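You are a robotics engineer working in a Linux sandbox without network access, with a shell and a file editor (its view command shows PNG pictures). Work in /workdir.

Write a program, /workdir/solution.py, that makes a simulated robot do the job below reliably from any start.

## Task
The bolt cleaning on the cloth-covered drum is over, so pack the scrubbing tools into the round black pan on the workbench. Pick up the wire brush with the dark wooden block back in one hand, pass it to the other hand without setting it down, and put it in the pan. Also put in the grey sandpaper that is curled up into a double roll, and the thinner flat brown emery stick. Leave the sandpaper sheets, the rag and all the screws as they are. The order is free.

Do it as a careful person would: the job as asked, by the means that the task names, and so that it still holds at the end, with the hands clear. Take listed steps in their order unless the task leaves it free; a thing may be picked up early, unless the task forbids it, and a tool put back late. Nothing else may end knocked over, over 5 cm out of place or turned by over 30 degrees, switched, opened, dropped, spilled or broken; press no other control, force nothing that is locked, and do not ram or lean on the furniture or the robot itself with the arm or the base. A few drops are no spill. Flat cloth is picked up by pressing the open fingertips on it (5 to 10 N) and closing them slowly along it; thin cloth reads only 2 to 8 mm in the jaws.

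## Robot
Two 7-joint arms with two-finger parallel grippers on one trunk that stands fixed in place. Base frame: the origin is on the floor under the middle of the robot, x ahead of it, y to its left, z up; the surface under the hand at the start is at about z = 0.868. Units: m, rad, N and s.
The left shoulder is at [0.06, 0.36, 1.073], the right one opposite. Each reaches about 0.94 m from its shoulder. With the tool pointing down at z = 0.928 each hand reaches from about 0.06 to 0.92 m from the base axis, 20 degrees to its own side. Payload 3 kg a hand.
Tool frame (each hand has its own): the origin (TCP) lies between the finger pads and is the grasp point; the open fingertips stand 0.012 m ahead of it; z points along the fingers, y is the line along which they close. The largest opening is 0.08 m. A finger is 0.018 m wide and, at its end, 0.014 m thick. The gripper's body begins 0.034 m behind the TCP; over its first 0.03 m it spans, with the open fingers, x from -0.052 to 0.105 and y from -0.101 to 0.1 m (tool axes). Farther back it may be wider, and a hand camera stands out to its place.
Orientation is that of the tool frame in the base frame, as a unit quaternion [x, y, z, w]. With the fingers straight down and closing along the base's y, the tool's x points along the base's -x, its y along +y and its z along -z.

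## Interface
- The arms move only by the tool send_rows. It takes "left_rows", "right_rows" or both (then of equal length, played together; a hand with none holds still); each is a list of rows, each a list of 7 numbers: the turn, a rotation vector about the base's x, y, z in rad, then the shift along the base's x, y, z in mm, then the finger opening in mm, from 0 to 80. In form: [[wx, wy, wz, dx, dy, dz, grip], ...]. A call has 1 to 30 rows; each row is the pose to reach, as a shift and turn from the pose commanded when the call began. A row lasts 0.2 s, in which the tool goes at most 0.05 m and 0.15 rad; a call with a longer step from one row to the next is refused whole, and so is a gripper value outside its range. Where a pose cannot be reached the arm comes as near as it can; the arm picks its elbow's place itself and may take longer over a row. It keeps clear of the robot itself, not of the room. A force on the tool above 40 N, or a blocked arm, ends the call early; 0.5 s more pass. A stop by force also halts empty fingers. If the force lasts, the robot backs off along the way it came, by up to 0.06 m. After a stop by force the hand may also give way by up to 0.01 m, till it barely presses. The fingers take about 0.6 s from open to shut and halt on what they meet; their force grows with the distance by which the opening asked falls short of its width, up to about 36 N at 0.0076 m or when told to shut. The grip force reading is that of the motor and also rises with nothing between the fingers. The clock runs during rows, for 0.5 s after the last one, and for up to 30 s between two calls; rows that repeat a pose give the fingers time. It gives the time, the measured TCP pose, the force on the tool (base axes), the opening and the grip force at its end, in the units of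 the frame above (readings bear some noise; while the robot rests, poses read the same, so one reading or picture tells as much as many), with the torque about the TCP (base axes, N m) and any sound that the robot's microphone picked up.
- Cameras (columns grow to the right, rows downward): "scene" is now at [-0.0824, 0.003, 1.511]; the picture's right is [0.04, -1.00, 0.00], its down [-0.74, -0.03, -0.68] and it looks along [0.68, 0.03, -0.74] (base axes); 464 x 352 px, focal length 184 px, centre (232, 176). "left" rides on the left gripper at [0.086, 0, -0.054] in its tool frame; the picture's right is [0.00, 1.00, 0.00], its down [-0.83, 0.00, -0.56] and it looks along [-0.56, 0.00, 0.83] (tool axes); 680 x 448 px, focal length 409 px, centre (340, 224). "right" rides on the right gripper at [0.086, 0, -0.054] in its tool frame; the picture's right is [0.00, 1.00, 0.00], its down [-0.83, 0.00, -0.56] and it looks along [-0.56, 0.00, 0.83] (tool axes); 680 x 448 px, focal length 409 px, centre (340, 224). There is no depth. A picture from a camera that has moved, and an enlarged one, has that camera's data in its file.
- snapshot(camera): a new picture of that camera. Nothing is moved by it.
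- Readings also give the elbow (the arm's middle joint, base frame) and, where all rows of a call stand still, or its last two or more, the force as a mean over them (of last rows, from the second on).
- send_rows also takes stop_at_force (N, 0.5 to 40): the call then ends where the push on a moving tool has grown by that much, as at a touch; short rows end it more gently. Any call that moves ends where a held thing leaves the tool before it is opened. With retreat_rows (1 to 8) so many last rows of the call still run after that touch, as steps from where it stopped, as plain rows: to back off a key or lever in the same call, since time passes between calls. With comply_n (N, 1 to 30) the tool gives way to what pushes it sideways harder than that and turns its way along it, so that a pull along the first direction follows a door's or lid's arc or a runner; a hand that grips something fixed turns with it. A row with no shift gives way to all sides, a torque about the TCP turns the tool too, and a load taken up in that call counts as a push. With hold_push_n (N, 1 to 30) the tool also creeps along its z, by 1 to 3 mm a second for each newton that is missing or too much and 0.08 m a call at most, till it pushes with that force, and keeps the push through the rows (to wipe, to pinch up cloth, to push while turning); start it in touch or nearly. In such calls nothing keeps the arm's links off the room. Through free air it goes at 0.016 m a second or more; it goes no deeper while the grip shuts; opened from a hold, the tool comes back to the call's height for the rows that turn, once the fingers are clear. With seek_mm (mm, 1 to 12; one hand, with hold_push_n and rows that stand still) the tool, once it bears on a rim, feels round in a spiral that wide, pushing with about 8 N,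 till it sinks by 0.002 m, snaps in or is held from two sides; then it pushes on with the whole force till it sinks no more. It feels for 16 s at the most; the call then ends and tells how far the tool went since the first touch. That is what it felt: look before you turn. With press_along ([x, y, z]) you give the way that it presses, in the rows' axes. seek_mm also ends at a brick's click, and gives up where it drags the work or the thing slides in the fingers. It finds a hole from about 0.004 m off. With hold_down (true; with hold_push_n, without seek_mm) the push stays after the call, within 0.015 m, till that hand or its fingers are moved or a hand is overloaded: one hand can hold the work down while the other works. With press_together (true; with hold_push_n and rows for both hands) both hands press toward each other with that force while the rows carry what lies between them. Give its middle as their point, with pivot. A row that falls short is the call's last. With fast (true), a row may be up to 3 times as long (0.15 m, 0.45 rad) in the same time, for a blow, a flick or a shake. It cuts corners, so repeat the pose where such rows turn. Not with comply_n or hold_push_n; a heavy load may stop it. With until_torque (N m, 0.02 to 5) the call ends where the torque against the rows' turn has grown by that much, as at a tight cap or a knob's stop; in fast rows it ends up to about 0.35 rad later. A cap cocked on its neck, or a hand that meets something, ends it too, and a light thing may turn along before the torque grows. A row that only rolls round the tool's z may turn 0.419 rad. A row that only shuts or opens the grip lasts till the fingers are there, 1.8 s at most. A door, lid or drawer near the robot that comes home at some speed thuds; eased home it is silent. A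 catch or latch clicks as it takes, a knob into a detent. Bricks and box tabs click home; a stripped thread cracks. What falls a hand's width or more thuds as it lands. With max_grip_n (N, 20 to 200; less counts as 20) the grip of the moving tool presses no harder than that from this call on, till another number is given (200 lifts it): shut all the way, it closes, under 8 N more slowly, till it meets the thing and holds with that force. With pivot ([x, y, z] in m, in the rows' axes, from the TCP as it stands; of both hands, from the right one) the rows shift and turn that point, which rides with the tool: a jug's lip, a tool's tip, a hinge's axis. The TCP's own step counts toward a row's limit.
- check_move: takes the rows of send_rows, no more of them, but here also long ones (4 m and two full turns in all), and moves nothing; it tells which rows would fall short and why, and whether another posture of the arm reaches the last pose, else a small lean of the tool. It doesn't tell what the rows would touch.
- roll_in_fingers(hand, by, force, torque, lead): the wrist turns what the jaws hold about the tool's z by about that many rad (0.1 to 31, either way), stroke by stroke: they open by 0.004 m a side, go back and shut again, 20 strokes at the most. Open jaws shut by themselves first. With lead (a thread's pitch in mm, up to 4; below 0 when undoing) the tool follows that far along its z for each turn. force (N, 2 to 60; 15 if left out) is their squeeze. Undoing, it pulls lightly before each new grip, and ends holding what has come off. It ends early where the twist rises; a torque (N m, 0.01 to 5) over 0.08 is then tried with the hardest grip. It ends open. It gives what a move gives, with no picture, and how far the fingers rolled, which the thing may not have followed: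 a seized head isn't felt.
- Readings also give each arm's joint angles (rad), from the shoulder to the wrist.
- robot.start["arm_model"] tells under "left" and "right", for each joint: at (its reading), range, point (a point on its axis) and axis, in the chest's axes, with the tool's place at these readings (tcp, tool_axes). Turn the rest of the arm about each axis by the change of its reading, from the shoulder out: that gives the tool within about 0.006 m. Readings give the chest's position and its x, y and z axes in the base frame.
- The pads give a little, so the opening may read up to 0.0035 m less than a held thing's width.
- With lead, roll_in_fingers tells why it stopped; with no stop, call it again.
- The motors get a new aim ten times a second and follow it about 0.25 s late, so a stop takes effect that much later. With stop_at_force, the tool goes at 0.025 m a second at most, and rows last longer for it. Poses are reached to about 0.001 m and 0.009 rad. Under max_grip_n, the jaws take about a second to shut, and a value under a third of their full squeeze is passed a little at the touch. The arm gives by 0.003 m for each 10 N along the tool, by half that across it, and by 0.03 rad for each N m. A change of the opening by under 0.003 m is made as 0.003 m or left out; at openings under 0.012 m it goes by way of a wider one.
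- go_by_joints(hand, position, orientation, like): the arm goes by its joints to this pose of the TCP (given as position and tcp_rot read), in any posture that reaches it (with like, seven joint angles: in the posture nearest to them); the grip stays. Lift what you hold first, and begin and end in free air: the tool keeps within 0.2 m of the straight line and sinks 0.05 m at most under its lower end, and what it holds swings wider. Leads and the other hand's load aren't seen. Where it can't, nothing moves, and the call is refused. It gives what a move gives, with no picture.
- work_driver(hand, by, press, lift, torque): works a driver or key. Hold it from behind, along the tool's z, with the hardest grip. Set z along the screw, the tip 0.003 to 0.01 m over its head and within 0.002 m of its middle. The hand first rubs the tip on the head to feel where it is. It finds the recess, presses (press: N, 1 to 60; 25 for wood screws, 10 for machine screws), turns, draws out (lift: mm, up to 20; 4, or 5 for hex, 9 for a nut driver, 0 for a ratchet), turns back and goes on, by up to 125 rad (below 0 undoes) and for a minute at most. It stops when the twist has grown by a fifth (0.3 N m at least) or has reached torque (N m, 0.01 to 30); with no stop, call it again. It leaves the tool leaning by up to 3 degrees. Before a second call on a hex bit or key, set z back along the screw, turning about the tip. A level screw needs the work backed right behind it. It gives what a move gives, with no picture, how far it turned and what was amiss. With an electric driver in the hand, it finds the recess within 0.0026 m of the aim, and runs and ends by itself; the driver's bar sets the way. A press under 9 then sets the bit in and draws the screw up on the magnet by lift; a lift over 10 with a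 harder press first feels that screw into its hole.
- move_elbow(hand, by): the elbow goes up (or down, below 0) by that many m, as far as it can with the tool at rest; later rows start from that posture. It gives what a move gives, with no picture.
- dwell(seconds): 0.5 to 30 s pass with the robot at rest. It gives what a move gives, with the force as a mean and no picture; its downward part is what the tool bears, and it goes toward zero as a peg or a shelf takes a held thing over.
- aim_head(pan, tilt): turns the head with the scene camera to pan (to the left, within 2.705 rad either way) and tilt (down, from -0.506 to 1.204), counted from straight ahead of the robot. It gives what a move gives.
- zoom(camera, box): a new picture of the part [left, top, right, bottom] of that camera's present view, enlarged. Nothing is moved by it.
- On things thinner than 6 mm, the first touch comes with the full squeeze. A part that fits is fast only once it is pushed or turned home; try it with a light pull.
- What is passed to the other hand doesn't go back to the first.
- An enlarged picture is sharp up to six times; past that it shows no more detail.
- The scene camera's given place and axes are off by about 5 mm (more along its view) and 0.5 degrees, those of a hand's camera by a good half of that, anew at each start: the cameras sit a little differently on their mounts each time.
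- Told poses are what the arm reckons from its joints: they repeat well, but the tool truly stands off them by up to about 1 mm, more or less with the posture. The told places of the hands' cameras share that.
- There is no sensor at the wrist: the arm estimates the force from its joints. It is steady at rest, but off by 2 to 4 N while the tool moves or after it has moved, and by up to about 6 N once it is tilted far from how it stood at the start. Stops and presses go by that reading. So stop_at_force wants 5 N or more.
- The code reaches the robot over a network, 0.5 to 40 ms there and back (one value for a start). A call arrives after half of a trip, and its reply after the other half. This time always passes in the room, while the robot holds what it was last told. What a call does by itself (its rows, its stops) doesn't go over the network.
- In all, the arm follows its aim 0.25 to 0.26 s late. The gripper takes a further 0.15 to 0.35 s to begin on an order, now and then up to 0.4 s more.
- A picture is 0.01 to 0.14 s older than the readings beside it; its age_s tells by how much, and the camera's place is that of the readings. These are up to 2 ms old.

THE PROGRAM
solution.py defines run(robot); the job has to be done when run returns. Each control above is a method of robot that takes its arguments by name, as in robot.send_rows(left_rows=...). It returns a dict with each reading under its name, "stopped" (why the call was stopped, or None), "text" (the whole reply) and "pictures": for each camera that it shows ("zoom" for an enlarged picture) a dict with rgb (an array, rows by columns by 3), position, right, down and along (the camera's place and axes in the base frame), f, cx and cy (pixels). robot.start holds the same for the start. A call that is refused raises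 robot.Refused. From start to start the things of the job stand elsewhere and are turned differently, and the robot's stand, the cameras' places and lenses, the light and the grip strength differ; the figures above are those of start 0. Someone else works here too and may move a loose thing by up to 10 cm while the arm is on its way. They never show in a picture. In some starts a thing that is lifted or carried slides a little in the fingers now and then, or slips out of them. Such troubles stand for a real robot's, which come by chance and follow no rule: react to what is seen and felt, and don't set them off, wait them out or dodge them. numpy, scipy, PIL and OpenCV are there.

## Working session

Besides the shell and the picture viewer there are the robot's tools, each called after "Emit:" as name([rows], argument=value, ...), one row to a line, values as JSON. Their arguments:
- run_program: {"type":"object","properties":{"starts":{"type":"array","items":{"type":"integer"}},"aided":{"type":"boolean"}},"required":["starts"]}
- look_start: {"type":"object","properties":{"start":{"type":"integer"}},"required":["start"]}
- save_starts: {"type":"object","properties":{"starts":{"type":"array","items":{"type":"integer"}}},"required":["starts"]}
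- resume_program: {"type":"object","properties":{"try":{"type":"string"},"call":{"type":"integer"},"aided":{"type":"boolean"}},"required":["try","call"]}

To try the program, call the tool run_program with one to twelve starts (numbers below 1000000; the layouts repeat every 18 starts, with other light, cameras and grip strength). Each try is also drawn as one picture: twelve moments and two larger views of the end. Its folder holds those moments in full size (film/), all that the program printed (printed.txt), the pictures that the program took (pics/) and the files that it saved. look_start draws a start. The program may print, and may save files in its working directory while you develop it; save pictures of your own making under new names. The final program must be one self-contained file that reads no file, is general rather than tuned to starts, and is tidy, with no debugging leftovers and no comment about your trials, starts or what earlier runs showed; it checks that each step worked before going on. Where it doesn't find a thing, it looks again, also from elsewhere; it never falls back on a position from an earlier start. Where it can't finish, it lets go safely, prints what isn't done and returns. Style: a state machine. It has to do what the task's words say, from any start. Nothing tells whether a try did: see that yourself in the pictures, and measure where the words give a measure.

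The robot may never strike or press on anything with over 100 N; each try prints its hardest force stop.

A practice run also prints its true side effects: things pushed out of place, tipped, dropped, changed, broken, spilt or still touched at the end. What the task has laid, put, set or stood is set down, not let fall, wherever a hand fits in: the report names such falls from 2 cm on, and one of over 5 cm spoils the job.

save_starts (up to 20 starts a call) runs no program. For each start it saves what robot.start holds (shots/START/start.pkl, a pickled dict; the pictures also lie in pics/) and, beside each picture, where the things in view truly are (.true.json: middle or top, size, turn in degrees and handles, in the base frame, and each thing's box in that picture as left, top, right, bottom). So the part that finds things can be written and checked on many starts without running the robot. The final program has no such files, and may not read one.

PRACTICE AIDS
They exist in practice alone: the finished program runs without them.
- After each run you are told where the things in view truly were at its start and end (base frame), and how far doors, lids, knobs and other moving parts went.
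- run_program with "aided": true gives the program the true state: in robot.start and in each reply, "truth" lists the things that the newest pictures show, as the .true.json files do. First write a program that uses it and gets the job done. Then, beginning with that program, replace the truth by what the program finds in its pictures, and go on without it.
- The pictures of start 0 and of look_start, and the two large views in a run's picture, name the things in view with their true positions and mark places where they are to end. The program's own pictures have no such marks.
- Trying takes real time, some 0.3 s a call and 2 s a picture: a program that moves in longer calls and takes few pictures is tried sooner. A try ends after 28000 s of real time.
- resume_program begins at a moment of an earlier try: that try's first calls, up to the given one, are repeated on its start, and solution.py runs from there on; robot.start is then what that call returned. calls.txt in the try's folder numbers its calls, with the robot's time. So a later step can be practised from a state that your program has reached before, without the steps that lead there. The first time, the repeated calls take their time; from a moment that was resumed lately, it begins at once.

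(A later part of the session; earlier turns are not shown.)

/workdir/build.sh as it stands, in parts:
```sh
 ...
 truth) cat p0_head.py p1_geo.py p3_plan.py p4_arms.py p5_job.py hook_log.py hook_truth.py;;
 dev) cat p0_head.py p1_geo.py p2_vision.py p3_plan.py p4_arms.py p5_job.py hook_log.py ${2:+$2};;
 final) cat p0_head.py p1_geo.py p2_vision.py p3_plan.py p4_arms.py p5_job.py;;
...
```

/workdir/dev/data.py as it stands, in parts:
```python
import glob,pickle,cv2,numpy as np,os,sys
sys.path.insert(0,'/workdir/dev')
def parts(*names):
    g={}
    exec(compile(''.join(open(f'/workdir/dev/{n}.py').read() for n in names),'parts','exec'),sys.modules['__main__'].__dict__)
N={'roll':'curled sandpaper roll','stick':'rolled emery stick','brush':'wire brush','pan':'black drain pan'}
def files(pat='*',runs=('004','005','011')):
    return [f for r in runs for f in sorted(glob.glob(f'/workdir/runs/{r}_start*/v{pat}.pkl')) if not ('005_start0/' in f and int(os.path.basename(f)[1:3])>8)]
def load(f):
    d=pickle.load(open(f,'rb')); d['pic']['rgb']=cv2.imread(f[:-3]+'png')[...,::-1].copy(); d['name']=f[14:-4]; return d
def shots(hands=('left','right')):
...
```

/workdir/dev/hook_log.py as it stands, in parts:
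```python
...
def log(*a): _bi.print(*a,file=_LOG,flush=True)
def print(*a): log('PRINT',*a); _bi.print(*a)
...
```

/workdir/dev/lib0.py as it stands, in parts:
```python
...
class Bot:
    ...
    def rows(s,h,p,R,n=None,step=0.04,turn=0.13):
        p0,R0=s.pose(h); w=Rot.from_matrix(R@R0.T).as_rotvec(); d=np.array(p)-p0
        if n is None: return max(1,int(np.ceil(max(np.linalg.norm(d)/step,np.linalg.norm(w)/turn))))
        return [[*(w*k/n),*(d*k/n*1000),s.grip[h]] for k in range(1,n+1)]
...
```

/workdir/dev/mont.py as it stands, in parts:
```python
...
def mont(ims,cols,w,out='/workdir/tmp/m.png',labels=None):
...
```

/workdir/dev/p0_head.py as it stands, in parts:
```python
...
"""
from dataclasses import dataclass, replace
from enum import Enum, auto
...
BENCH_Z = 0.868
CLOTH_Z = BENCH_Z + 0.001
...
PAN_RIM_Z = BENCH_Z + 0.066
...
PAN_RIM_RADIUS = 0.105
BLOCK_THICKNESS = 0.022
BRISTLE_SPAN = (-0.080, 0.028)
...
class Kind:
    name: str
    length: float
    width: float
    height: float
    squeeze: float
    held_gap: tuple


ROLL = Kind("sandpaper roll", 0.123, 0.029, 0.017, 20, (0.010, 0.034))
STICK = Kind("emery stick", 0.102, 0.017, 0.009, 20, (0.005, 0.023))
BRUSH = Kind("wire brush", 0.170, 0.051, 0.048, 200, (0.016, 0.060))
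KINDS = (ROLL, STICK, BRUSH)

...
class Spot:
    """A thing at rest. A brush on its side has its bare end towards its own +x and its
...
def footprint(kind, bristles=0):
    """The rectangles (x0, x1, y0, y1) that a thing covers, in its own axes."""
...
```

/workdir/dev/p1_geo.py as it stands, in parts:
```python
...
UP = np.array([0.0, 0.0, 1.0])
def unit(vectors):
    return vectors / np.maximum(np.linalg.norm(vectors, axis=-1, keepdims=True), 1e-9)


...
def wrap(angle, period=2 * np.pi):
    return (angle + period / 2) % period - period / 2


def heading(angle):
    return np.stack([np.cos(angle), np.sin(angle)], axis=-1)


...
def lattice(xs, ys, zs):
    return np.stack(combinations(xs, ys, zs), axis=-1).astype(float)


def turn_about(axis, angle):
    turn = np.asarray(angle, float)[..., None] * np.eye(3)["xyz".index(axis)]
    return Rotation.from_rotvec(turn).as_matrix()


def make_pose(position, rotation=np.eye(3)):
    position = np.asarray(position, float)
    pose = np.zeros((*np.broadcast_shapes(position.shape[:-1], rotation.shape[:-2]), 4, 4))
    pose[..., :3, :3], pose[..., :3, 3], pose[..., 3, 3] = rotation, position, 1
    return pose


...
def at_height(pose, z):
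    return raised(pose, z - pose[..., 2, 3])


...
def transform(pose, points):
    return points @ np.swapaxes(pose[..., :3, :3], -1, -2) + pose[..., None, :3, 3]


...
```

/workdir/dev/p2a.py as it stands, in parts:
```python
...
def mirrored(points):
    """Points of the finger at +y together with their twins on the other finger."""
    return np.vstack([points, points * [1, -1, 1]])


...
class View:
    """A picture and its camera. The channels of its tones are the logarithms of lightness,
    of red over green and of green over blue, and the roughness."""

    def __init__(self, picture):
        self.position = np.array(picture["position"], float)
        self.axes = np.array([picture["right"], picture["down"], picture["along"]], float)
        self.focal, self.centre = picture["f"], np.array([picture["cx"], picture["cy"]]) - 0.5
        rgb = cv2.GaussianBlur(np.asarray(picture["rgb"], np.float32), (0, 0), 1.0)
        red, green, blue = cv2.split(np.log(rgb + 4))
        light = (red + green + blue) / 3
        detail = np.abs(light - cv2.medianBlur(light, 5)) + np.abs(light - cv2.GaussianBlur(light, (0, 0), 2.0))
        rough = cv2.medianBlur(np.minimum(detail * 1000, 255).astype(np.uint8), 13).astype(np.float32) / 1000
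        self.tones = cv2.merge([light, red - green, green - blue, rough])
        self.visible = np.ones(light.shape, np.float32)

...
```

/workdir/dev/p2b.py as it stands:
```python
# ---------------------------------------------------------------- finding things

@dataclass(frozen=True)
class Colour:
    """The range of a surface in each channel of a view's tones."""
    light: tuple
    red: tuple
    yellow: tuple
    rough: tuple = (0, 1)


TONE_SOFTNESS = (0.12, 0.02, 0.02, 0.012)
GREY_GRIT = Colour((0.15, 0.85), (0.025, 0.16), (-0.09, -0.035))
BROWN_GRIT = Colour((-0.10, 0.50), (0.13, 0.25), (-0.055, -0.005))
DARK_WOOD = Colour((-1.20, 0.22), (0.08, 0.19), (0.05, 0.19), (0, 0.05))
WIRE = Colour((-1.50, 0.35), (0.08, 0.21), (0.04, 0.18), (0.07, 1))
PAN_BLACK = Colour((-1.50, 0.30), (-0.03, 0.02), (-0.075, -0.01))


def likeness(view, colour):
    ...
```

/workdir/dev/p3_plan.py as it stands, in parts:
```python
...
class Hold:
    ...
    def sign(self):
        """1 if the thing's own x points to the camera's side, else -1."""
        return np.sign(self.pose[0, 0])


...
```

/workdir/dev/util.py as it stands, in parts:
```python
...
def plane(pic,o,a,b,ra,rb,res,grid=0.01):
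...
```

View /workdir/tmp/m.png

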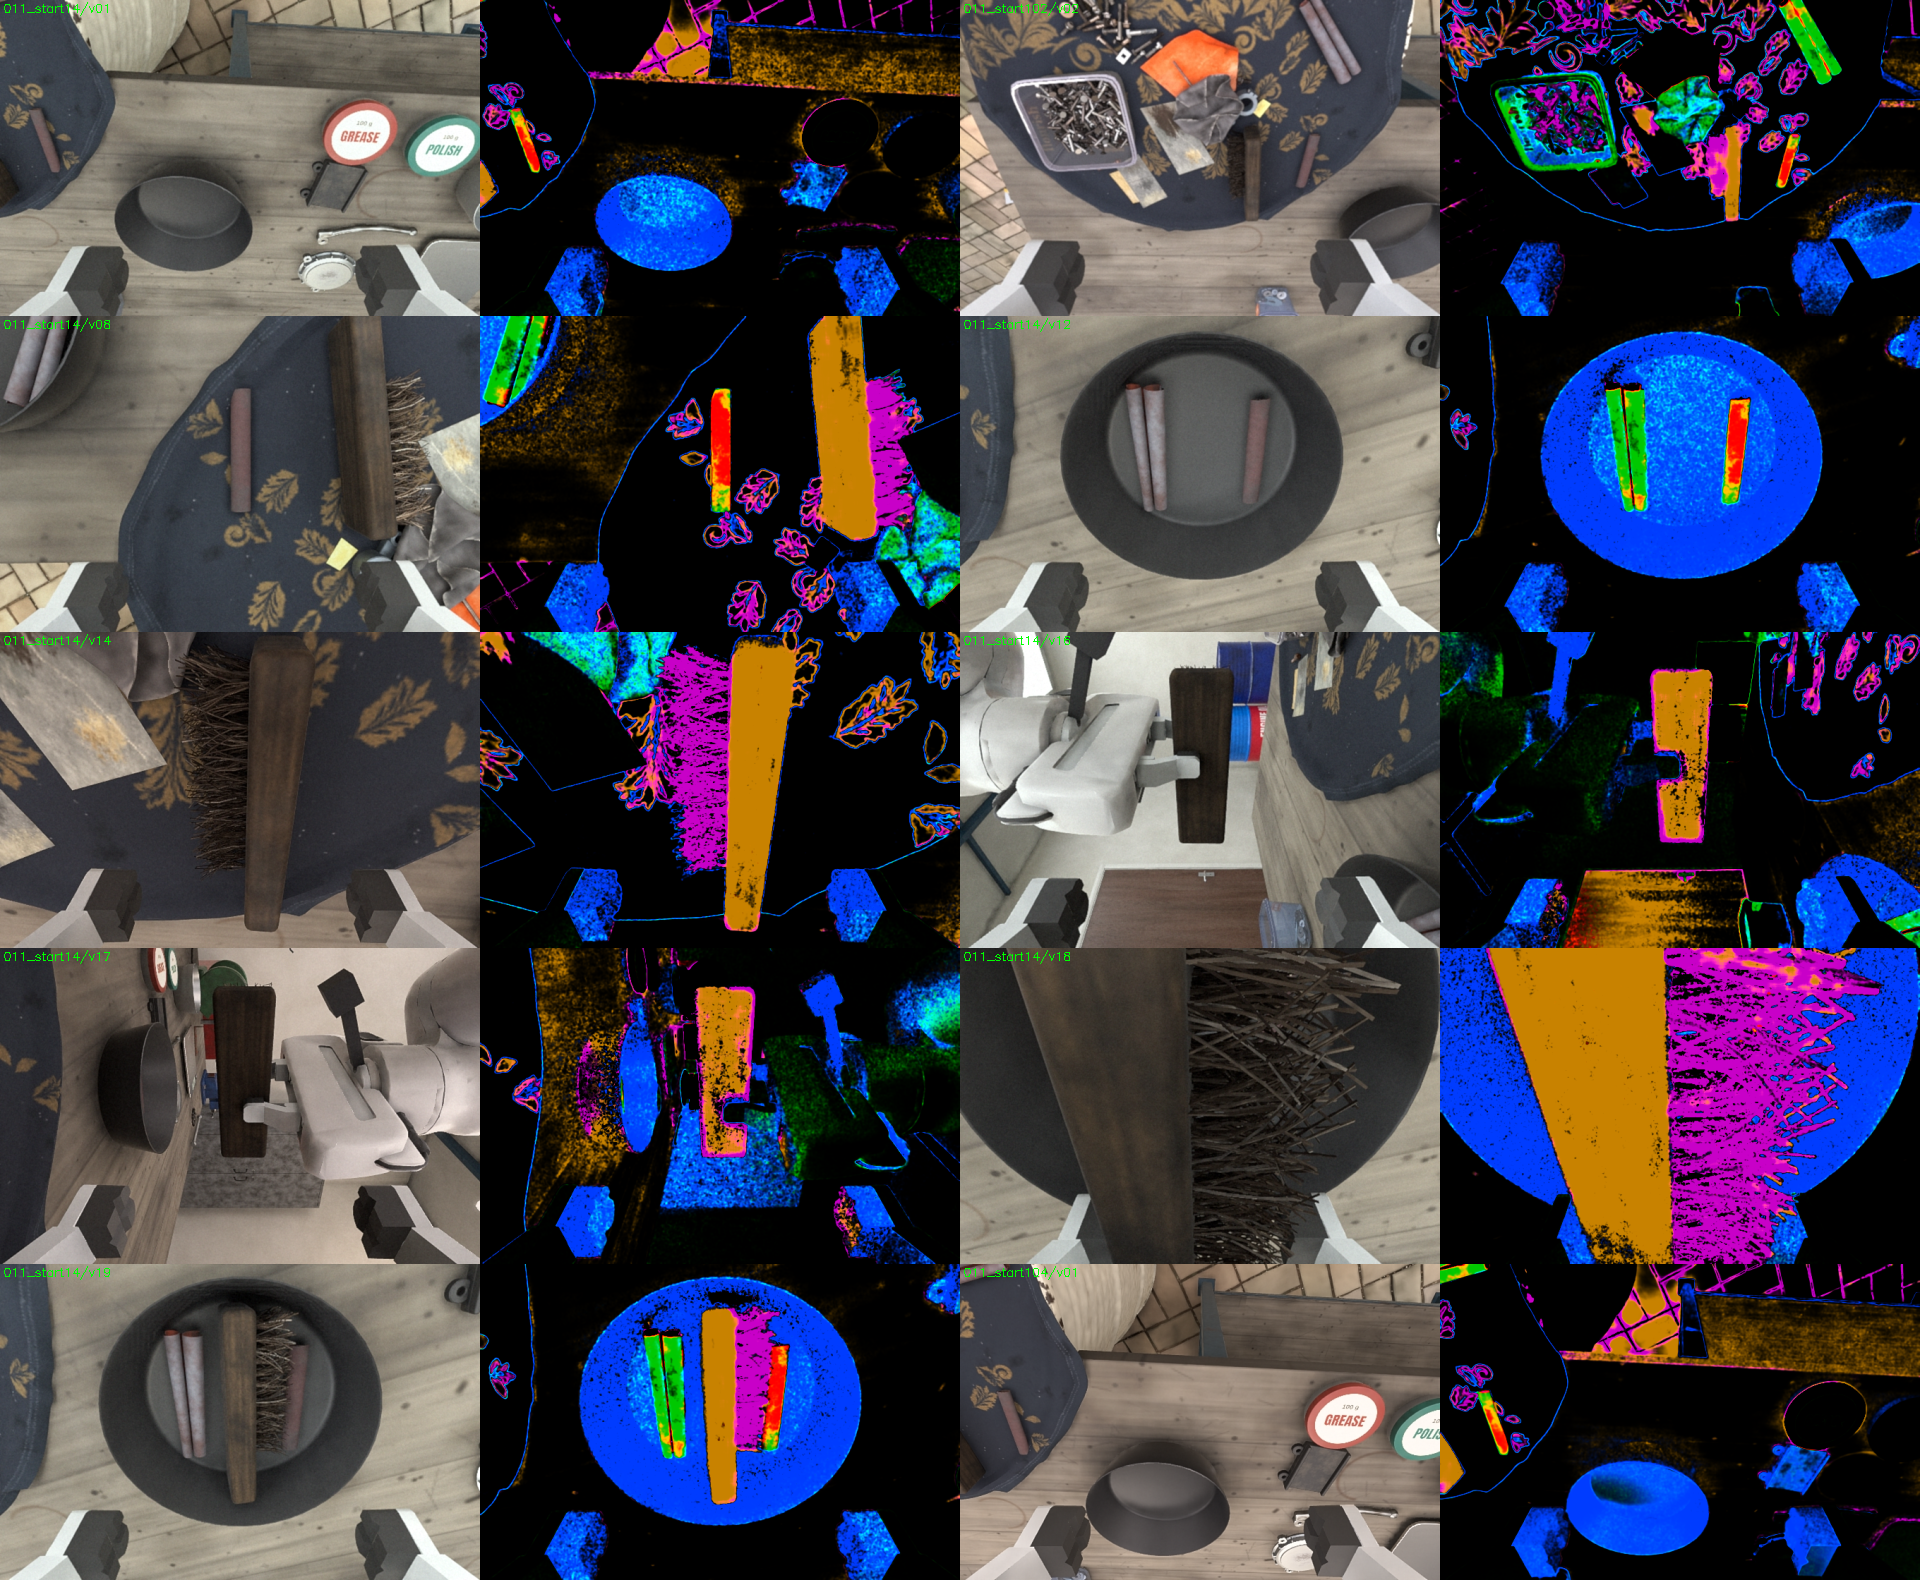

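```bash
cd /workdir && rm dev/p2a.py dev/p2b.py && cat > dev/p2_vision.py <<'E'
# ---------------------------------------------------------------- pictures

PAD_FACE_X = 0.0112
USUAL_PAD_LIGHT = 4.28
TONE_SOFTNESS = np.float32([0.12, 0.02, 0.02, 0.015])
OUTLINE_POINTS = 64


def mirrored(points):
    """Points of the finger at +y together with their twins on the other finger."""
    return np.vstack([points, points * [1, -1, 1]])


def offsets(steps, count):
    """A grid of three-part offsets, count steps either way."""
    return lattice(*(np.arange(-count, count + 1) * step if step else [0] for step in steps))


class View:
    """A picture and its camera. The channels of its tones are the logarithms of lightness,
    of red over green and of green over blue, and the roughness."""

    def __init__(self, picture):
        self.position = np.array(picture["position"], float)
        self.axes = np.array([picture["right"], picture["down"], picture["along"]], float)
        self.focal, self.centre = picture["f"], np.array([picture["cx"], picture["cy"]]) - 0.5
        rgb = cv2.GaussianBlur(np.asarray(picture["rgb"], np.float32), (0, 0), 1.0)
        red, green, blue = cv2.split(np.log(rgb + 4))
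        light = (red + green + blue) / 3
        detail = np.abs(light - cv2.medianBlur(light, 5)) + np.abs(light - cv2.GaussianBlur(light, (0, 0), 2.0))
        rough = cv2.medianBlur(np.minimum(detail * 1000, 255).astype(np.uint8), 13).astype(np.float32) / 1000
        self.tones = cv2.merge([light, red - green, green - blue, rough])
        self.visible = np.ones(light.shape, np.float32)
        self._likeness = {}

    def project(self, points):
        local = (points - self.position) @ self.axes.T
        return (self.centre + self.focal * local[..., :2] / np.maximum(local[..., 2:], 0.005)).astype(np.float32)

    def sample(self, image, points):
        """The image's values at a two-axis array of points; 0 outside the picture."""
        return cv2.remap(image, self.project(points), None, cv2.INTER_LINEAR)

    def hide(self, solid, margin=6):
        """Leave whatever is behind a convex solid out of account."""
        hull = cv2.convexHull(self.project(solid)).round().astype(np.int32)
        cv2.fillConvexPoly(self.visible, hull, 0)
        cv2.polylines(self.visible, [hull], True, 0, 2 * margin)

    def likeness(self, colour):
        """For each pixel, how well it has the colour, from 0 to 1."""
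        if colour not in self._likeness:
            low, high = np.float32(astuple(colour)).T
            off = (self.tones - np.clip(self.tones, low, high)) / TONE_SOFTNESS
            self._likeness[colour] = np.exp(-0.5 * np.minimum(np.einsum("ijk,ijk->ij", off, off), 40))
        return self._likeness[colour]

    def outline(self, solid):
        """Evenly spaced points on a convex solid's outline, and the way outward from each."""
        corners = solid[cv2.convexHull(self.project(solid), returnPoints=False)[:, 0]]
        sides = np.roll(corners, -1, axis=0) - corners
        outward = np.cross(sides, unit(corners + sides / 2 - self.position))
        ends = np.cumsum([0, *np.linalg.norm(outward, axis=-1)])
        place = np.interp((np.arange(OUTLINE_POINTS) + 0.5) / OUTLINE_POINTS * ends[-1], ends, range(len(ends)))
        side = place.astype(int)
        return corners[side] + (place - side)[:, None] * sides[side], unit(outward)[side]


class HandCamera:
    """Corrects a hand camera's place and colours by the finger pads in its pictures."""

    def __init__(self, picture, tool, gap):
        view = View(picture)
        self.mount_error = self._find_mount_error(view, tool, gap)
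        view.position += tool[:3, :3] @ self.mount_error
        self.cast = self._pad_tone(view, tool, gap)[1:3]

    @staticmethod
    def _find_mount_error(view, tool, gap):
        """The camera's shift, in tool axes, that puts the pads' outer edges where they are seen."""
        side = lattice([PAD_FACE_X], [gap / 2 + 0.0078], np.linspace(-0.0064, 0.0056, 8))
        slope = [PAD_FACE_X, gap / 2 + 0.0067, -0.0074] - np.linspace(0.0005, 0.004, 5)[:, None] * [0, 1, 1]
        edges = mirrored(np.vstack([side, slope]))
        to_white = mirrored(unit(np.repeat([[0, 1, 0], [0, 1, -1]], [len(side), len(slope)], axis=0)))
        error, light = np.zeros(3), view.tones[..., 0] - USUAL_PAD_LIGHT - 0.5
        for step in (0.0016, 0.0006, 0.0002):
            errors = error + offsets([step] * 3, 8)
            contrast = sum(np.sign(reach) * view.sample(light, transform(tool, edges + reach * to_white - errors[:, None]))
                           for reach in (step, -step, 0.0004, -0.0004))
            error = errors[np.argmax(contrast.mean(axis=-1))]
        return error

    @staticmethod
    def _pad_tone(view, tool, gap):
        points = mirrored(lattice([PAD_FACE_X], gap / 2 + np.array([0.003, 0.005]), np.linspace(-0.005, 0.005, 6)))
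        return np.median(view.sample(view.tones, transform(tool, points)[None])[0], axis=0)

    def view(self, picture, tool, gap):
        view = View(picture)
        view.position += tool[:3, :3] @ self.mount_error
        view.tones -= np.float32([(self._pad_tone(view, tool, gap)[0] + USUAL_PAD_LIGHT) / 2, *self.cast, 0])
        finger = np.vstack([lattice([-PAD_FACE_X, PAD_FACE_X], gap / 2 + np.array([-0.002, thickness]), [z])
                            for thickness, z in ((0.013, 0.008), (0.028, -0.03))])
        for side in (-1, 1):
            view.hide(transform(tool, finger * [1, side, 1]))
        return view


# ---------------------------------------------------------------- finding things

MAP_CELL = 0.004
MAP_REACH = 0.46
SURE_MATCH = 0.5


@dataclass(frozen=True)
class Colour:
    """The range of a surface in each channel of a view's tones, relative to the finger pads."""
    light: tuple
    red: tuple
    yellow: tuple
    rough: tuple = (0, 1)


GREY_GRIT = Colour((0.05, 0.90), (0.025, 0.19), (-0.09, -0.03))
BROWN_GRIT = Colour((-0.15, 0.50), (0.10, 0.25), (-0.055, -0.005))
BRUSH_BROWN = Colour((-1.60, 0.30), (0.08, 0.21), (0.04, 0.19))
DARK_WOOD = replace(BRUSH_BROWN, light=(-1.30, 0.22), rough=(0, 0.05))
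WIRE = replace(BRUSH_BROWN, rough=(0.07, 1))
PAN_BLACK = Colour((-1.50, 0.36), (-0.03, 0.02), (-0.075, -0.01))
MEAN_REDNESS = {ROLL: (0.03, 0.12), STICK: (0.145, 0.25)}


def rod(kind):
    """The corners of a bar with round sides."""
    y, z = heading(np.radians(np.arange(15, 360, 30))).T * kind.height / 2
    section = np.column_stack([np.zeros(len(y)), y + np.sign(y) * (kind.width - kind.height) / 2, z])
    return np.vstack([section + [end * kind.length / 2, 0, 0] for end in (-1, 1)])


BLOCK, BRISTLES = (lattice([x0, x1], [y0, y1], [-height / 2, height / 2]) for (x0, x1, y0, y1), height
                   in zip(footprint(BRUSH, 1), (BRUSH.height, BRUSH.height - 0.008)))
RIM = np.column_stack([PAN_RIM_RADIUS * heading(np.radians(np.arange(0, 360, 7.5))), np.zeros(48)]) * 0.985
PARTS = {ROLL: [(GREY_GRIT, rod(ROLL))], STICK: [(BROWN_GRIT, rod(STICK))],
         BRUSH: [(DARK_WOOD, BLOCK), (WIRE, BRISTLES)], PAN: [(PAN_BLACK, RIM)]}
BRUSH_LIES = [(1, 0), (-1, np.pi), (0, np.pi / 2), (0, -np.pi / 2)]


@dataclass(frozen=True, eq=False)
class Match:
    """How well a thing's outline fits a picture at a pose, and what share of it is in sight."""
    pose: np.ndarray
    score: float
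    share: float


def slide_on_top(pose, x, y, turn):
    """The pose moved along and across its own x and turned, all on the level."""
    along = pose[:3, 0]
    shift = x[:, None] * along + y[:, None] * np.cross(UP, along)
    return make_pose(pose[:3, 3] + shift, turn_about("z", turn) @ pose[:3, :3])


def slide_in_fingers(pose, x, z, turn):
    """The pose moved and turned in its own x-z plane."""
    return pose @ make_pose(np.column_stack([x, np.zeros(len(x)), z]), turn_about("y", turn))


def outline_scores(view, parts, pose, poses, band):
    """For poses near pose: how much more each part has its colour just inside its outline
    than just outside, summed over the share of the outline that is in sight; and that share."""
    eye_y = (view.position - pose[:3, 3]) @ pose[:3, 1]
    moves, covers, contrasts, sights = poses @ np.linalg.inv(pose), [], [], []
    for colour, solid in sorted(parts, key=lambda part: abs(part[1][:, 1].mean() - eye_y)):
        points, outward = view.outline(transform(pose, solid))
        free = np.ones(len(points), bool)
        for cover in covers:
            free &= ((points - band * outward - view.position) @ cover.T > 0).any(axis=-1)
        covers.append(outward)
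        for reach in (band, band / 2.5) if free.any() else ():
            inner, outer = (transform(moves, points[free] + way * reach * outward[free]) for way in (-1, 1))
            likeness = view.likeness(colour)
            contrasts.append(view.sample(likeness, inner) - view.sample(likeness, outer))
            sights.append(view.sample(view.visible, inner) * view.sample(view.visible, outer))
    sight = np.hstack(sights)
    return (np.hstack(contrasts) * sight).mean(axis=-1), sight.mean(axis=-1)


def fit(view, parts, pose, steps, slide=slide_on_top, bands=(0.007, 0.005, 0.004)):
    """The best match near pose, searched on ever finer grids."""
    for level, band in enumerate(bands):
        grid = offsets(np.array(steps) / 2.8 ** level, 3)
        poses = slide(pose, *grid.T)
        contrast, share = outline_scores(view, parts, pose, poses, band)
        best = np.argmax(contrast / (share + 0.1) - np.abs(grid) @ [0.3, 0.3, 0.01])
        pose = poses[best]
    return Match(pose, contrast[best] / max(share[best], 0.05), share[best])


def candidates(view, kind, count=3):
    """Rough level poses at which a map of the thing's colour looks most like it."""
    colour, solid = PARTS[kind][0]
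    z = PAN_RIM_Z if kind is PAN else CLOTH_Z + kind.height / 2
    cells = np.arange(-MAP_REACH, MAP_REACH, MAP_CELL)
    points = lattice(view.position[0] + cells, view.position[1] + cells, [z]).reshape(len(cells), -1, 3)
    colour_map = view.sample(cv2.blur(view.likeness(colour) * view.visible, (3, 3)), points)
    cells = np.arange(-32, 33) * MAP_CELL
    around = lattice(cells, cells, [0]).reshape(len(cells), -1, 3)
    yaws, responses = [0.0] if kind is PAN else np.radians(np.arange(0, 180, 7.5)), []
    for yaw in yaws:
        if kind is PAN:
            beyond = np.linalg.norm(around, axis=-1) - PAN_RIM_RADIUS
        else:
            beyond = (np.abs(around @ turn_about("z", yaw)) - np.ptp(solid, axis=0) / 2)[..., :2].max(axis=-1)
        spare = 0.012 if kind is BRUSH else 0.002
        inner, outer = (beyond < 0) & (beyond > -0.03), (beyond > spare) & (beyond < spare + 0.012)
        responses.append(cv2.filter2D(colour_map, -1, np.float32(inner / inner.sum() - outer / outer.sum())))
    best = np.max(responses, axis=0)
    peaks = np.argwhere((best == ndimage.maximum_filter(best, 15)) & (best > 0.25))
    peaks = sorted(map(tuple, peaks), key=lambda cell: -best[cell])[:count]
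    return [make_pose(points[cell], turn_about("z", yaws[np.argmax([r[cell] for r in responses])])) for cell in peaks]


def yaw_of(pose):
    return np.arctan2(pose[1, 0], pose[0, 0])


def brush_matches(view, block):
    """The matches of the brush, in every way that it can lie, with its block near that pose."""
    for flip in (0, np.pi):
        for bristles, roll in BRUSH_LIES:
            rotation = turn_about("z", yaw_of(block) + flip) @ turn_about("x", roll)
            pose = make_pose(block[:3, 3] - rotation @ BLOCK.mean(axis=0) * [1, 1, 0], rotation)
            yield fit(view, PARTS[BRUSH], pose, (0.008, 0.005, 0.04), bands=[0.007]), bristles


def has_own_redness(view, kind, pose):
    points = transform(pose, lattice(np.linspace(-0.45, 0.45, 24) * kind.length,
                                     np.array([-0.3, -0.2, 0.2, 0.3]) * kind.width, [0]))[None]
    sight = view.sample(view.visible, points)
    redness = (view.sample(view.tones, points)[..., 1] * sight).sum() / max(sight.sum(), 1)
    return MEAN_REDNESS[kind][0] < redness < MEAN_REDNESS[kind][1]


def matches(view, kind, known=None):
    """The matches of a thing in a view, each with its spot; known is where it was seen before."""
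    for pose in candidates(view, kind) + ([known.pose] if known else []):
        bristles = 0
        if kind is BRUSH:
            match, bristles = max(brush_matches(view, pose), key=lambda pair: pair[0].score * pair[0].share ** 0.3)
            match = fit(view, PARTS[kind], match.pose, (0.005, 0.002, 0.02))
        elif kind is PAN:
            match = fit(view, PARTS[kind], at_height(pose, PAN_RIM_Z), (0.005, 0.005, 0))
        else:
            match = fit(view, PARTS[kind], pose, (0.006, 0.003, 0.04))
            if not has_own_redness(view, kind, match.pose):
                continue
        yield match, Spot(kind, match.pose[:2, 3], yaw_of(match.pose), CLOTH_Z, bristles)


E
python3 - <<'E'
s=open('/workdir/dev/p0_head.py').read()
s=s.replace("from dataclasses import dataclass, replace","from dataclasses import astuple, dataclass, replace")
s=s.replace("    squeeze: float\n    held_gap: tuple\n","    squeeze: float = 0\n    held_gap: tuple = ()\n")
s=s.replace("KINDS = (ROLL","PAN = Kind(\"black pan\", 2 * PAN_RIM_RADIUS, 2 * PAN_RIM_RADIUS, PAN_RIM_Z - BENCH_Z)\nKINDS = (ROLL")
open('/workdir/dev/p0_head.py','w').write(s)
E
cat >> dev/data.py <<'E'
_cams={}
def mkview(d):
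    G=sys.modules['__main__']; h=d['hand']
    def tg(x): return G.make_pose(x['reading'][h+'_position'],G.Rotation.from_quat(x['reading'][h+'_tcp_rot']).as_matrix()),x['reading'][h+'_finger_gap']
    run=d['name'].split('/')[0]
    if (run,h) not in _cams:
        d0=d if run[0]=='s' else load(sorted(glob.glob(f'/workdir/runs/{run}/v*_{h[0]}.pkl'))[0])
        _cams[run,h]=G.HandCamera(d0['pic'],*tg(d0))
    tool,gap=tg(d); v=_cams[run,h].view(d['pic'],tool,gap); d['tool']=tool
    if h in d['holds']:
        name,pose,b=d['holds'][h]; kind=[k for k in G.KINDS if k.name==name][0]
        for _,s in G.PARTS[kind]: v.hide(G.transform(tool@pose,s*[1,b or 1,1]),14)
    return v
E
cat > dev/tvis.py <<'E'
import sys; sys.path.insert(0,'/workdir/dev')
from data import *; import itertools,time,multiprocessing as mp
parts('p0_head','p1_geo','p2_vision'); cv2.setNumThreads(1)
K={'roll':ROLL,'stick':STICK,'brush':BRUSH,'pan':PAN}
def one(d):
    if isinstance(d,str): d=load(d)
    if 'PASS' in d['name'] or 'GRASP' in d['name']: return []
    t0=time.time(); v=mkview(d); rows=[]
    for k,kind in K.items():
        if any(h[0]==kind.name for h in d['holds'].values()): continue
        t=d['truth'].get(N[k]); t1=time.time()
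        if t is None: continue
        tp=make_pose([*t['centre'][:2],PAN_RIM_Z if kind is PAN else t['centre'][2]],turn_about('z',np.radians(t['yaw'])))
        vis=v.sample(v.visible,v.outline(transform(tp,PARTS[kind][0][1]))[0][None]).mean()
        ms=[(m.score,m.share,*(tp[:2,:2].T@(s.xy-tp[:2,3])*1000),np.degrees(wrap(s.yaw-np.radians(t['yaw']),2*np.pi if kind is BRUSH else np.pi)),s.bristles,*s.xy) for m,s in matches(v,kind)]
        pan=d['truth'].get(N['pan']); inp=kind is not PAN and pan is not None and np.linalg.norm(np.subtract(pan['centre'],t['centre'])[:2])<0.09
        rows.append(dict(name=d['name'],k=k,vis=vis,ms=ms,inp=inp,t=time.time()-t1,dist=np.linalg.norm(v.position-tp[:3,3])))
    return rows
if __name__=='__main__':
    with mp.Pool(2) as p: R=[r for rs in p.imap(one,itertools.chain(files(),shots()),8) for r in rs]
    pickle.dump(R,open('/workdir/tmp/tvis.pkl','wb'))
E
cat > dev/tvis_rep.py <<'E'
import pickle,numpy as np
R=pickle.load(open('/workdir/tmp/tvis.pkl','rb')); np.set_printoptions(precision=2,suppress=True,linewidth=200)
for k in('roll','stick','brush','pan'):
    rs=[r for r in R if r['k']==k]; tp=[];fp=[];miss=[]
    for r in rs:
        good=[m for m in r['ms'] if abs(m[2])<25 and abs(m[3])<15 and (k=='pan' or abs(m[4])<12)]
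        fp+=[(m[0],r['name'],m) for m in r['ms'] if m not in good and m[1]>0.6 and not(good and max(good)[0]>m[0] and np.hypot(m[2],m[3])<90)]
        if r['vis']>0.75 and not(r['inp'] and 'INSPECT' not in r['name']):
            if good: tp.append((max(good)[0],r['name'],max(good)))
            else: miss.append((r['name'],round(r['dist'],2)))
    A=np.array([t[2] for t in tp])
    print('==',k,len(tp),'time %.2f'%np.mean([r['t'] for r in rs]),'score',np.percentile(A[:,0],[0,2,10,50]),'err mean',A[:,2:5].mean(0),'sd',A[:,2:5].std(0),'max',abs(A[:,2:5]).max(0))
    print(' miss',len(miss),miss[:8])
    for t in sorted(tp)[:4]: print(' low',t[1],np.array(t[2]))
    for t in sorted(fp)[::-1][:5]: print(' FP ',t[1],np.array(t[2]))
E
time OMP_NUM_THREADS=1 OPENBLAS_NUM_THREADS=1 python3 dev/tvis.py && python3 dev/tvis_rep.py
```

```text
== roll 183 time 0.09 score [0.55 0.63 0.68 0.77] err mean [ 0.48 -0.09 -0.33] sd [2.79 1.33 0.86] max [10.27  3.4   2.93]
 miss 0 []
 low 011_start18/v12_INSPECT_l [ 0.55  1.    1.02  0.1  -1.06  0.    0.77  0.13]
 low 005_start0/v06_INSPECT_l [ 0.61  1.   -3.9   0.63 -0.82  0.    0.77  0.13]
 low 011_start18/v19_INSPECT_l [ 0.62  1.    2.68 -2.24 -2.69  0.    0.76  0.13]
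 low 005_start2/v16_INSPECT_l [ 0.62  1.   -0.15  0.75  2.93  0.    0.62  0.26]
 FP  005_start4/v02_SURVEY_r [  0.58   0.62 -26.16   0.18   1.24   0.     0.4   -0.24]
 FP  s4/v00_START_r [  0.57   0.61 -26.14   0.3    1.18   0.     0.4   -0.24]
 FP  s9/v00_START_l [  0.51   0.68 111.38 125.41  49.71   0.     0.7   -0.14]
 FP  005_start9/v01_SURVEY_l [  0.5    0.68 111.06 125.62  48.67   0.     0.7   -0.14]
 FP  s221/v00_START_l [   0.5     0.64    3.65 -110.13  -81.31    0.      0.68   -0.03]
== stick 267 time 0.09 score [0.62 0.77 0.86 0.95] err mean [ 0.04  0.7  -0.01] sd [2.22 1.84 0.48] max [9.3  7.57 1.6 ]
 miss 3 [('011_start17/v02_SURVEY_r', np.float64(0.67)), ('s17/v00_START_r', np.float64(0.67)), ('s215/v00_START_r', np.float64(0.6))]
 low 011_start102/v19_INSPECT_l [ 0.62  1.    2.23  4.22 -1.25  0.    0.87  0.02]
 low 005_start4/v16_INSPECT_l [ 0.71  1.   -2.72 -3.25  0.03  0.    0.79  0.13]
 low s237/v00_START_l [ 0.74  1.   -0.83  4.53  0.11  0.    0.79 -0.  ]
 low 005_start6/v16_INSPECT_l [ 0.76  1.    2.82  2.35 -0.36  0.    0.81  0.05]
 FP  005_start8/v04_APPROACH_r [  0.44   0.61 185.8   35.54  49.88   0.     0.48  -0.26]
 FP  011_start16/v03_APPROACH_l [  0.44   1.   209.03  29.93 -55.61   0.     0.53  -0.17]
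 FP  s230/v00_START_l [  0.43   1.   187.91   1.23 -73.29   0.     0.45  -0.09]
 FP  011_start16/v04_APPROACH_l [  0.42   0.83 215.86  18.52 -55.9    0.     0.53  -0.15]
 FP  011_start14/v03_APPROACH_l [  0.41   1.   187.37   6.49 -73.82   0.     0.45  -0.09]
== brush 166 time 0.23 score [0.27 0.3  0.36 0.5 ] err mean [ 1.03 -0.61 -0.49] sd [4.46 1.87 1.3 ] max [17.56  7.45  4.02]
 miss 12 [('005_start10/v12_APPROACH_r', np.float64(0.17)), ('005_start13/v12_APPROACH_r', np.float64(0.16)), ('005_start2/v12_APPROACH_r', np.float64(0.16)), ('005_start8/v05_CARRY_r', np.float64(0.4)), ('005_start8/v12_APPROACH_r', np.float64(0.17)), ('011_start103/v14_APPROACH_r', np.float64(0.16)), ('011_start17/v02_SURVEY_r', np.float64(0.66)), ('s17/v00_START_r', np.float64(0.66))]
 low 005_start4/v02_SURVEY_r [ 0.27  1.    1.22  0.58 -1.26 -1.    0.68 -0.21]
 low s226/v00_START_r [ 0.29  1.   -1.55 -1.45 -0.01 -1.    0.69 -0.2 ]
 low s233/v00_START_r [ 0.3   1.   13.93  1.68 -2.23 -1.    0.84 -0.33]
 low 011_start26/v06_CARRY_r [  0.3    0.64 -11.5   -7.45  -3.04   0.     0.67  -0.35]
 FP  011_start103/v14_APPROACH_r [   0.58    0.91  -45.85   -0.38 -179.94    1.      0.62   -0.22]
 FP  005_start2/v12_APPROACH_r [   0.57    0.91  -46.92   -1.67 -179.17    1.      0.62   -0.15]
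 FP  005_start8/v12_APPROACH_r [   0.56    0.93  -46.65   -2.01 -179.26    1.      0.63   -0.35]
 FP  005_start10/v12_APPROACH_r [   0.55    0.93  -44.98   -3.16 -179.08    1.      0.65   -0.21]
 FP  005_start13/v12_APPROACH_r [   0.53    0.9   -50.19   -1.   -179.85    1.      0.62   -0.22]
== pan 145 time 0.01 score [0.62 0.73 0.81 0.89] err mean [ 0.27  0.11 10.41] sd [ 1.97  2.1  57.56] max [ 9.88  7.42 88.  ]
 miss 0 []
 low s207/v00_START_l [ 0.62  1.   -0.39  0.94 23.    0.    0.82  0.03]
 low 004_start12/v01_SURVEY_l [ 0.72  1.    1.67  1.89 53.    0.    0.87  0.06]
 low s12/v00_START_l [ 0.72  1.    0.82  0.93 53.    0.    0.88  0.06]
 low s9/v00_START_l [ 0.73  0.78  2.95 -1.25 23.    0.    0.82  0.03]
real	1m46.377s
user	3m27.785s
sys	0m1.885s
```

```bash
cd /workdir && cat > dev/show.py <<'E'
import sys; sys.path.insert(0,'/workdir/dev')
from data import *; from mont import mont
parts('p0_head','p1_geo','p2_vision')
K={'roll':ROLL,'stick':STICK,'brush':BRUSH,'pan':PAN}; kind=K[sys.argv[1]]
ims=[];labs=[]
for f in sys.argv[2:]:
    d=[x for x in shots() if x['name'].startswith(f)][0] if f[0]=='s' else load(glob.glob('/workdir/runs/'+f+'*.pkl')[0])
    v=mkview(d); im=d['pic']['rgb'][...,::-1].copy()
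    ev=sum(v.likeness(c)[...,None]*np.array(k) for (c,_),k in zip(PARTS[kind],((0,130,200),(200,0,200))))+(1-v.visible[...,None])*60; ev=ev.clip(0,255).astype(np.uint8)
    ms=sorted(matches(v,kind),key=lambda p:-p[0].score)
    for m,s in ms[:1]:
        for _,sol in PARTS[kind]:
            for p in v.project(v.outline(transform(m.pose,sol))[0]):
                for x in(im,ev): cv2.circle(x,tuple(int(round(a)) for a in p),1,(0,255,0),-1)
    ims+=[im,ev]; labs+=[f,' '.join('%.2f/%.2f/%d'%(m.score,m.share,s.bristles) for m,s in ms)]
mont(ims,4,480,labels=labs)
E
python3 dev/show.py brush 011_start103/v14 005_start2/v12 005_start4/v02 s233/v00_START_r 011_start14/v13 011_start14/v19
```

```text
(no output)
```

View /workdir/tmp/m.png

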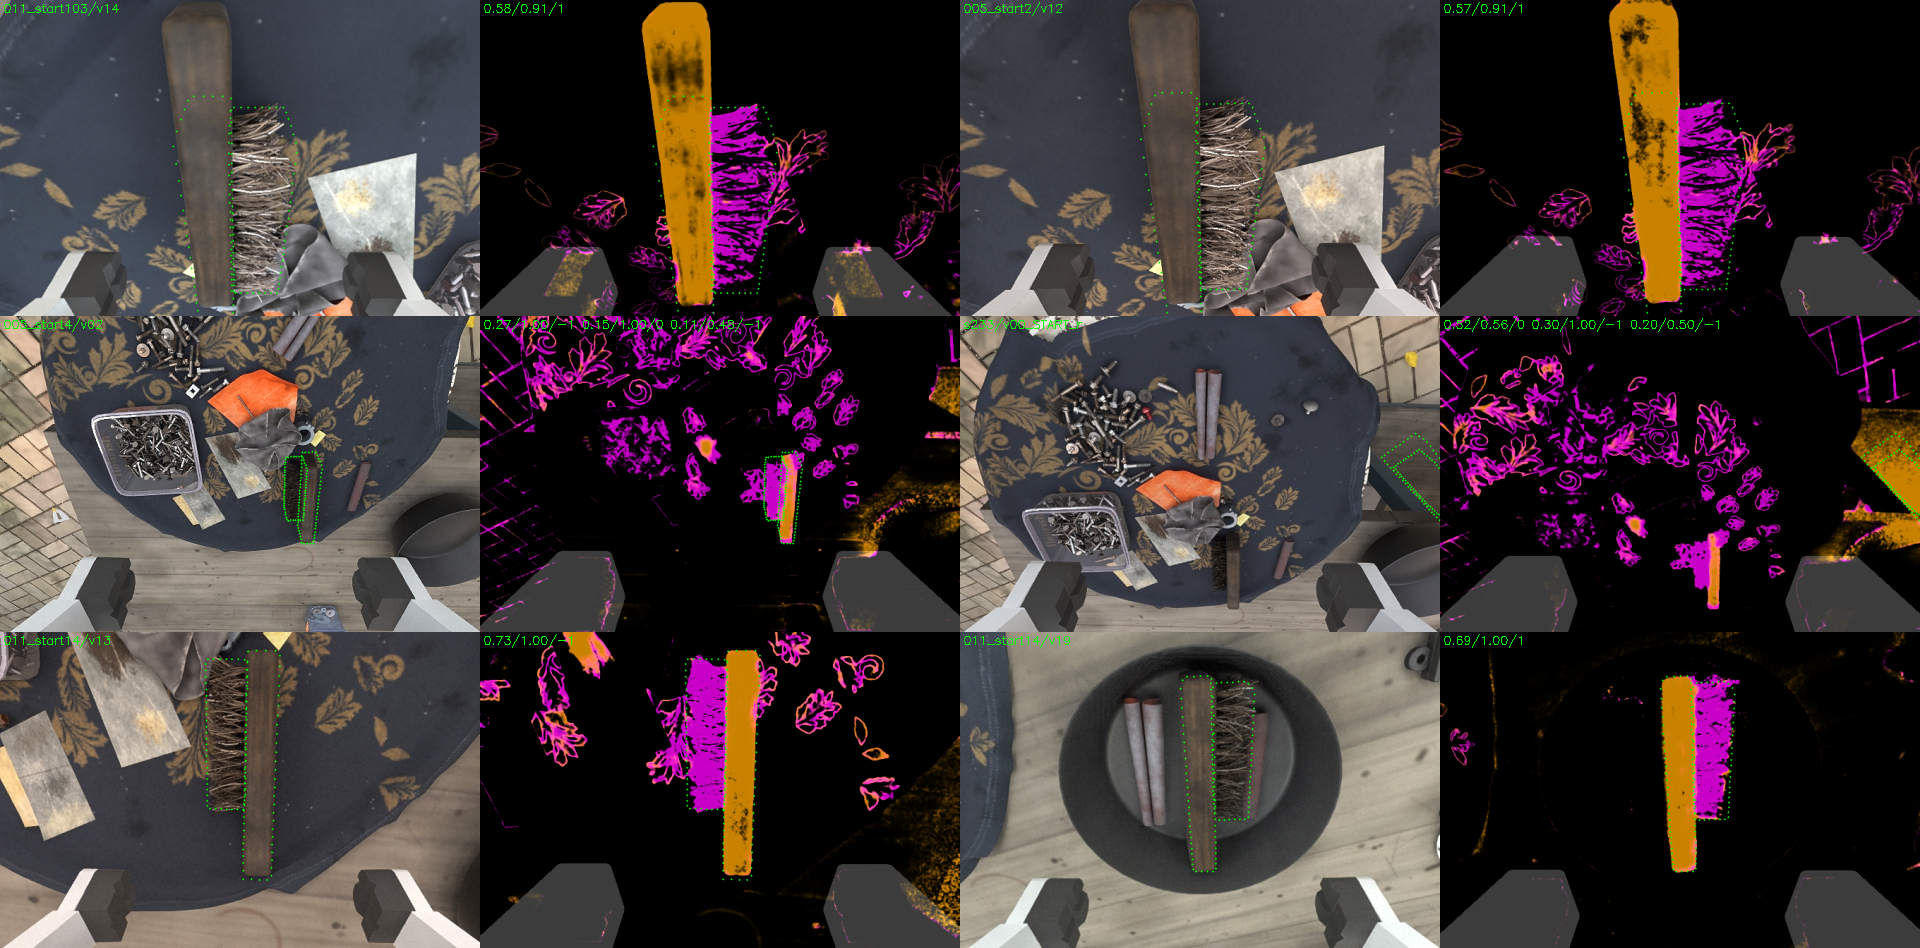

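```bash
cd /workdir && python3 - <<'E'
p='/workdir/dev/p2_vision.py'; s=open(p).read()
a=s.index("BLOCK, BRISTLES = ("); b=s.index("RIM = np")
s=s[:a]+'''BRUSH_BACK, BRUSH_FACE = -BRUSH.width / 2, BLOCK_THICKNESS - BRUSH.width / 2
BLOCK = np.vstack([lattice([-0.085, 0.085], [BRUSH_BACK + 0.003, BRUSH_FACE], [-0.0235, 0.0235]),
                   lattice([-0.082, 0.082], [BRUSH_BACK], [-0.020, 0.020])])
BRISTLES = lattice(BRISTLE_SPAN, [BRUSH_FACE, BRUSH_FACE + 0.025], [-0.019, 0.019])
'''+s[b:]
s=s.replace("BRUSH_LIES = [(1, 0), (-1, np.pi),","BRUSH_LIES = [(1, -0.07), (-1, np.pi + 0.07),")
s=s.replace('''DARK_WOOD = replace(BRUSH_BROWN, light=(-1.30, 0.22), rough=(0, 0.05))
WIRE = replace(BRUSH_BROWN, rough=(0.07, 1))''','''DARK_WOOD = Colour((-1.30, 0.25), (0.075, 0.21), (0.04, 0.19), (0, 0.065))
WIRE = Colour((-1.60, 0.90), (0.06, 0.21), (0.03, 0.17), (0.075, 1))''')
s=s.replace("    z = PAN_RIM_Z if kind is PAN else CLOTH_Z + kind.height / 2\n","    z = CLOTH_Z + kind.height - 0.004\n")
s=s.replace("        bristles = 0\n        if kind is BRUSH:","        pose, bristles = at_height(pose, PAN_RIM_Z if kind is PAN else CLOTH_Z + kind.height / 2), 0\n        if kind is BRUSH:")
s=s.replace("at_height(pose, PAN_RIM_Z), (0.005","pose, (0.005")
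s=s.replace("pose, (0.008, 0.005, 0.04), bands=[0.007])","pose, (0.008, 0.005, 0.04), bands=(0.008, 0.006))")
s=s.replace("match.pose, (0.005, 0.002, 0.02))","match.pose, (0.003, 0.001, 0.01), bands=(0.006, 0.005))")
open(p,'w').write(s)
p='/workdir/dev/tvis_rep.py'; s=open(p).read()
s=s.replace("m[1]>0.6","m[1]>0.8").replace("r['vis']>0.75","r['vis']>0.85 and r['dist']<0.58")
open(p,'w').write(s)
E
time OMP_NUM_THREADS=1 OPENBLAS_NUM_THREADS=1 python3 dev/tvis.py && python3 dev/tvis_rep.py
```

```text
== roll 176 time 0.09 score [0.55 0.63 0.68 0.76] err mean [ 0.27 -0.05 -0.3 ] sd [3.06 1.35 0.85] max [12.92  3.6   2.9 ]
 miss 0 []
 low 011_start18/v12_INSPECT_l [ 0.55  1.    1.48 -0.14 -1.35  0.    0.77  0.13]
 low 005_start2/v16_INSPECT_l [ 0.61  1.   -1.09  0.33  2.04  0.    0.63  0.26]
 low 005_start0/v06_INSPECT_l [ 0.61  1.   -3.9   0.63 -0.82  0.    0.77  0.13]
 low 011_start18/v19_INSPECT_l [ 0.62  1.    2.68 -2.24 -2.69  0.    0.76  0.13]
 FP  s213/v00_START_r [   0.48    1.   -330.51  210.58   37.69    0.      0.69   -0.41]
 FP  005_start2/v08_APPROACH_l [  0.43   0.84 -89.8  288.72  18.35   0.     0.63  -0.05]
 FP  005_start13/v01_SURVEY_l [ 0.43  0.81 91.2  67.1  30.99  0.    0.64 -0.11]
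 FP  s13/v00_START_l [ 0.43  0.81 90.8  67.54 30.76  0.    0.64 -0.11]
 FP  011_start17/v09_APPROACH_r [   0.41    0.81 -126.1   248.04   23.71    0.      0.82   -0.22]
== stick 253 time 0.09 score [0.62 0.77 0.86 0.96] err mean [ 0.05  0.65 -0.02] sd [2.18 1.79 0.47] max [9.3  7.57 1.32]
 miss 0 []
 low 011_start102/v19_INSPECT_l [ 0.62  1.    2.23  4.22 -1.25  0.    0.87  0.02]
 low 005_start4/v16_INSPECT_l [ 0.71  1.   -2.96 -3.26  0.1   0.    0.79  0.13]
 low s237/v00_START_l [ 0.74  1.   -0.83  4.53  0.11  0.    0.79 -0.  ]
 low 005_start6/v16_INSPECT_l [ 0.76  1.    2.82  2.35 -0.36  0.    0.81  0.05]
 FP  011_start16/v03_APPROACH_l [  0.44   1.   209.03  29.93 -55.61   0.     0.53  -0.17]
 FP  s230/v00_START_l [  0.43   1.   187.91   1.23 -73.29   0.     0.45  -0.09]
 FP  011_start16/v04_APPROACH_l [  0.42   0.83 215.86  18.52 -55.9    0.     0.53  -0.15]
 FP  011_start14/v03_APPROACH_l [  0.41   1.   187.37   6.49 -73.82   0.     0.45  -0.09]
 FP  s222/v00_START_l [  0.37   1.   138.85  -1.74 -65.41   0.     0.54  -0.11]
== brush 148 time 0.36 score [0.49 0.53 0.59 0.72] err mean [ 1.16 -0.06 -0.16] sd [3.01 1.57 0.61] max [8.56 4.33 1.94]
 miss 1 [('s209/v00_START_r', np.float64(0.5))]
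 low s10/v00_START_r [ 0.49  1.   -1.57 -0.31 -0.24 -1.    0.69 -0.2 ]
 low 005_start10/v02_SURVEY_r [ 0.5   1.   -5.62 -0.22 -0.41 -1.    0.69 -0.2 ]
 low s219/v00_START_r [ 0.5   1.    1.81  3.08 -1.94 -1.    0.87 -0.07]
 low 011_start102/v02_SURVEY_r [ 0.53  1.   -4.73 -0.03 -0.41 -1.    0.74 -0.23]
 FP  s233/v00_START_l [   0.58    1.   -268.92  431.54 -179.28    0.      0.53    0.08]
 FP  004_start3/v02_SURVEY_r [   0.55    0.83 -275.56  253.47   -4.42    0.      0.5    -0.11]
 FP  s3/v00_START_r [   0.54    0.81 -278.47  253.94   -3.07    0.      0.5    -0.11]
 FP  s209/v00_START_r [  0.53   1.    -5.15  -2.05 178.8    0.     0.76  -0.18]
 FP  s201/v00_START_r [   0.49    0.87 -218.11  239.63   -5.17    0.      0.55   -0.07]
== pan 130 time 0.01 score [0.62 0.75 0.81 0.89] err mean [ 0.24  0.13 10.34] sd [ 1.96  2.2  57.04] max [ 9.88  7.76 88.  ]
 miss 0 []
 low s207/v00_START_l [ 0.62  1.   -0.39  0.94 23.    0.    0.82  0.03]
 low 004_start12/v01_SURVEY_l [ 0.72  1.    1.5   1.67 53.    0.    0.87  0.06]
 low s12/v00_START_l [ 0.72  1.    0.82  0.93 53.    0.    0.88  0.06]
 low s235/v00_START_l [  0.77   1.    -0.22  -1.23 -85.     0.     0.84   0.11]
 FP  s4/v00_START_l [  0.06   1.    77.96 -46.83 -40.     0.     0.85   0.1 ]
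real	2m14.981s
user	4m24.073s
sys	0m1.711s
```

```bash
cd /workdir && python3 dev/show.py roll 011_start18/v12 s213/v00_START_r 011_start14/v04 011_start16/v03 005_start13/v01 005_start2/v08; python3 - <<'E'
import pickle,numpy as np
R=pickle.load(open('/workdir/tmp/tvis.pkl','rb'))
for r in R:
    if r['k']=='roll' and r['ms'] and r['vis']>.85:
        m=max(r['ms'])
        if 7<abs(m[2])<25: print(r['name'],np.round(m,2))
E
```

```text
004_start3/v02_SURVEY_r [ 0.65  1.    9.54  0.61  0.23  0.    0.69 -0.15]
005_start0/v04_APPROACH_l [ 0.73  0.95 -9.5   0.95  0.77  0.    0.55  0.  ]
005_start10/v04_APPROACH_l [  0.68   0.89 -12.92  -0.4   -0.9    0.     0.35  -0.23]
005_start13/v04_APPROACH_l [ 0.71  0.9  -8.97  0.37  0.27  0.    0.52 -0.11]
011_start17/v02_SURVEY_r [ 0.65  1.    8.28 -0.51 -0.06  0.    0.53 -0.37]
s3/v00_START_r [ 0.67  1.    9.45  0.65  0.23  0.    0.69 -0.15]
s17/v00_START_r [ 0.66  1.    8.95 -1.39 -1.4   0.    0.53 -0.38]
s201/v00_START_r [ 0.73  1.    8.84 -2.06 -0.06  0.    0.69 -0.15]
s237/v00_START_r [ 0.73  1.   10.31  0.17 -0.62  0.    0.69 -0.15]
```

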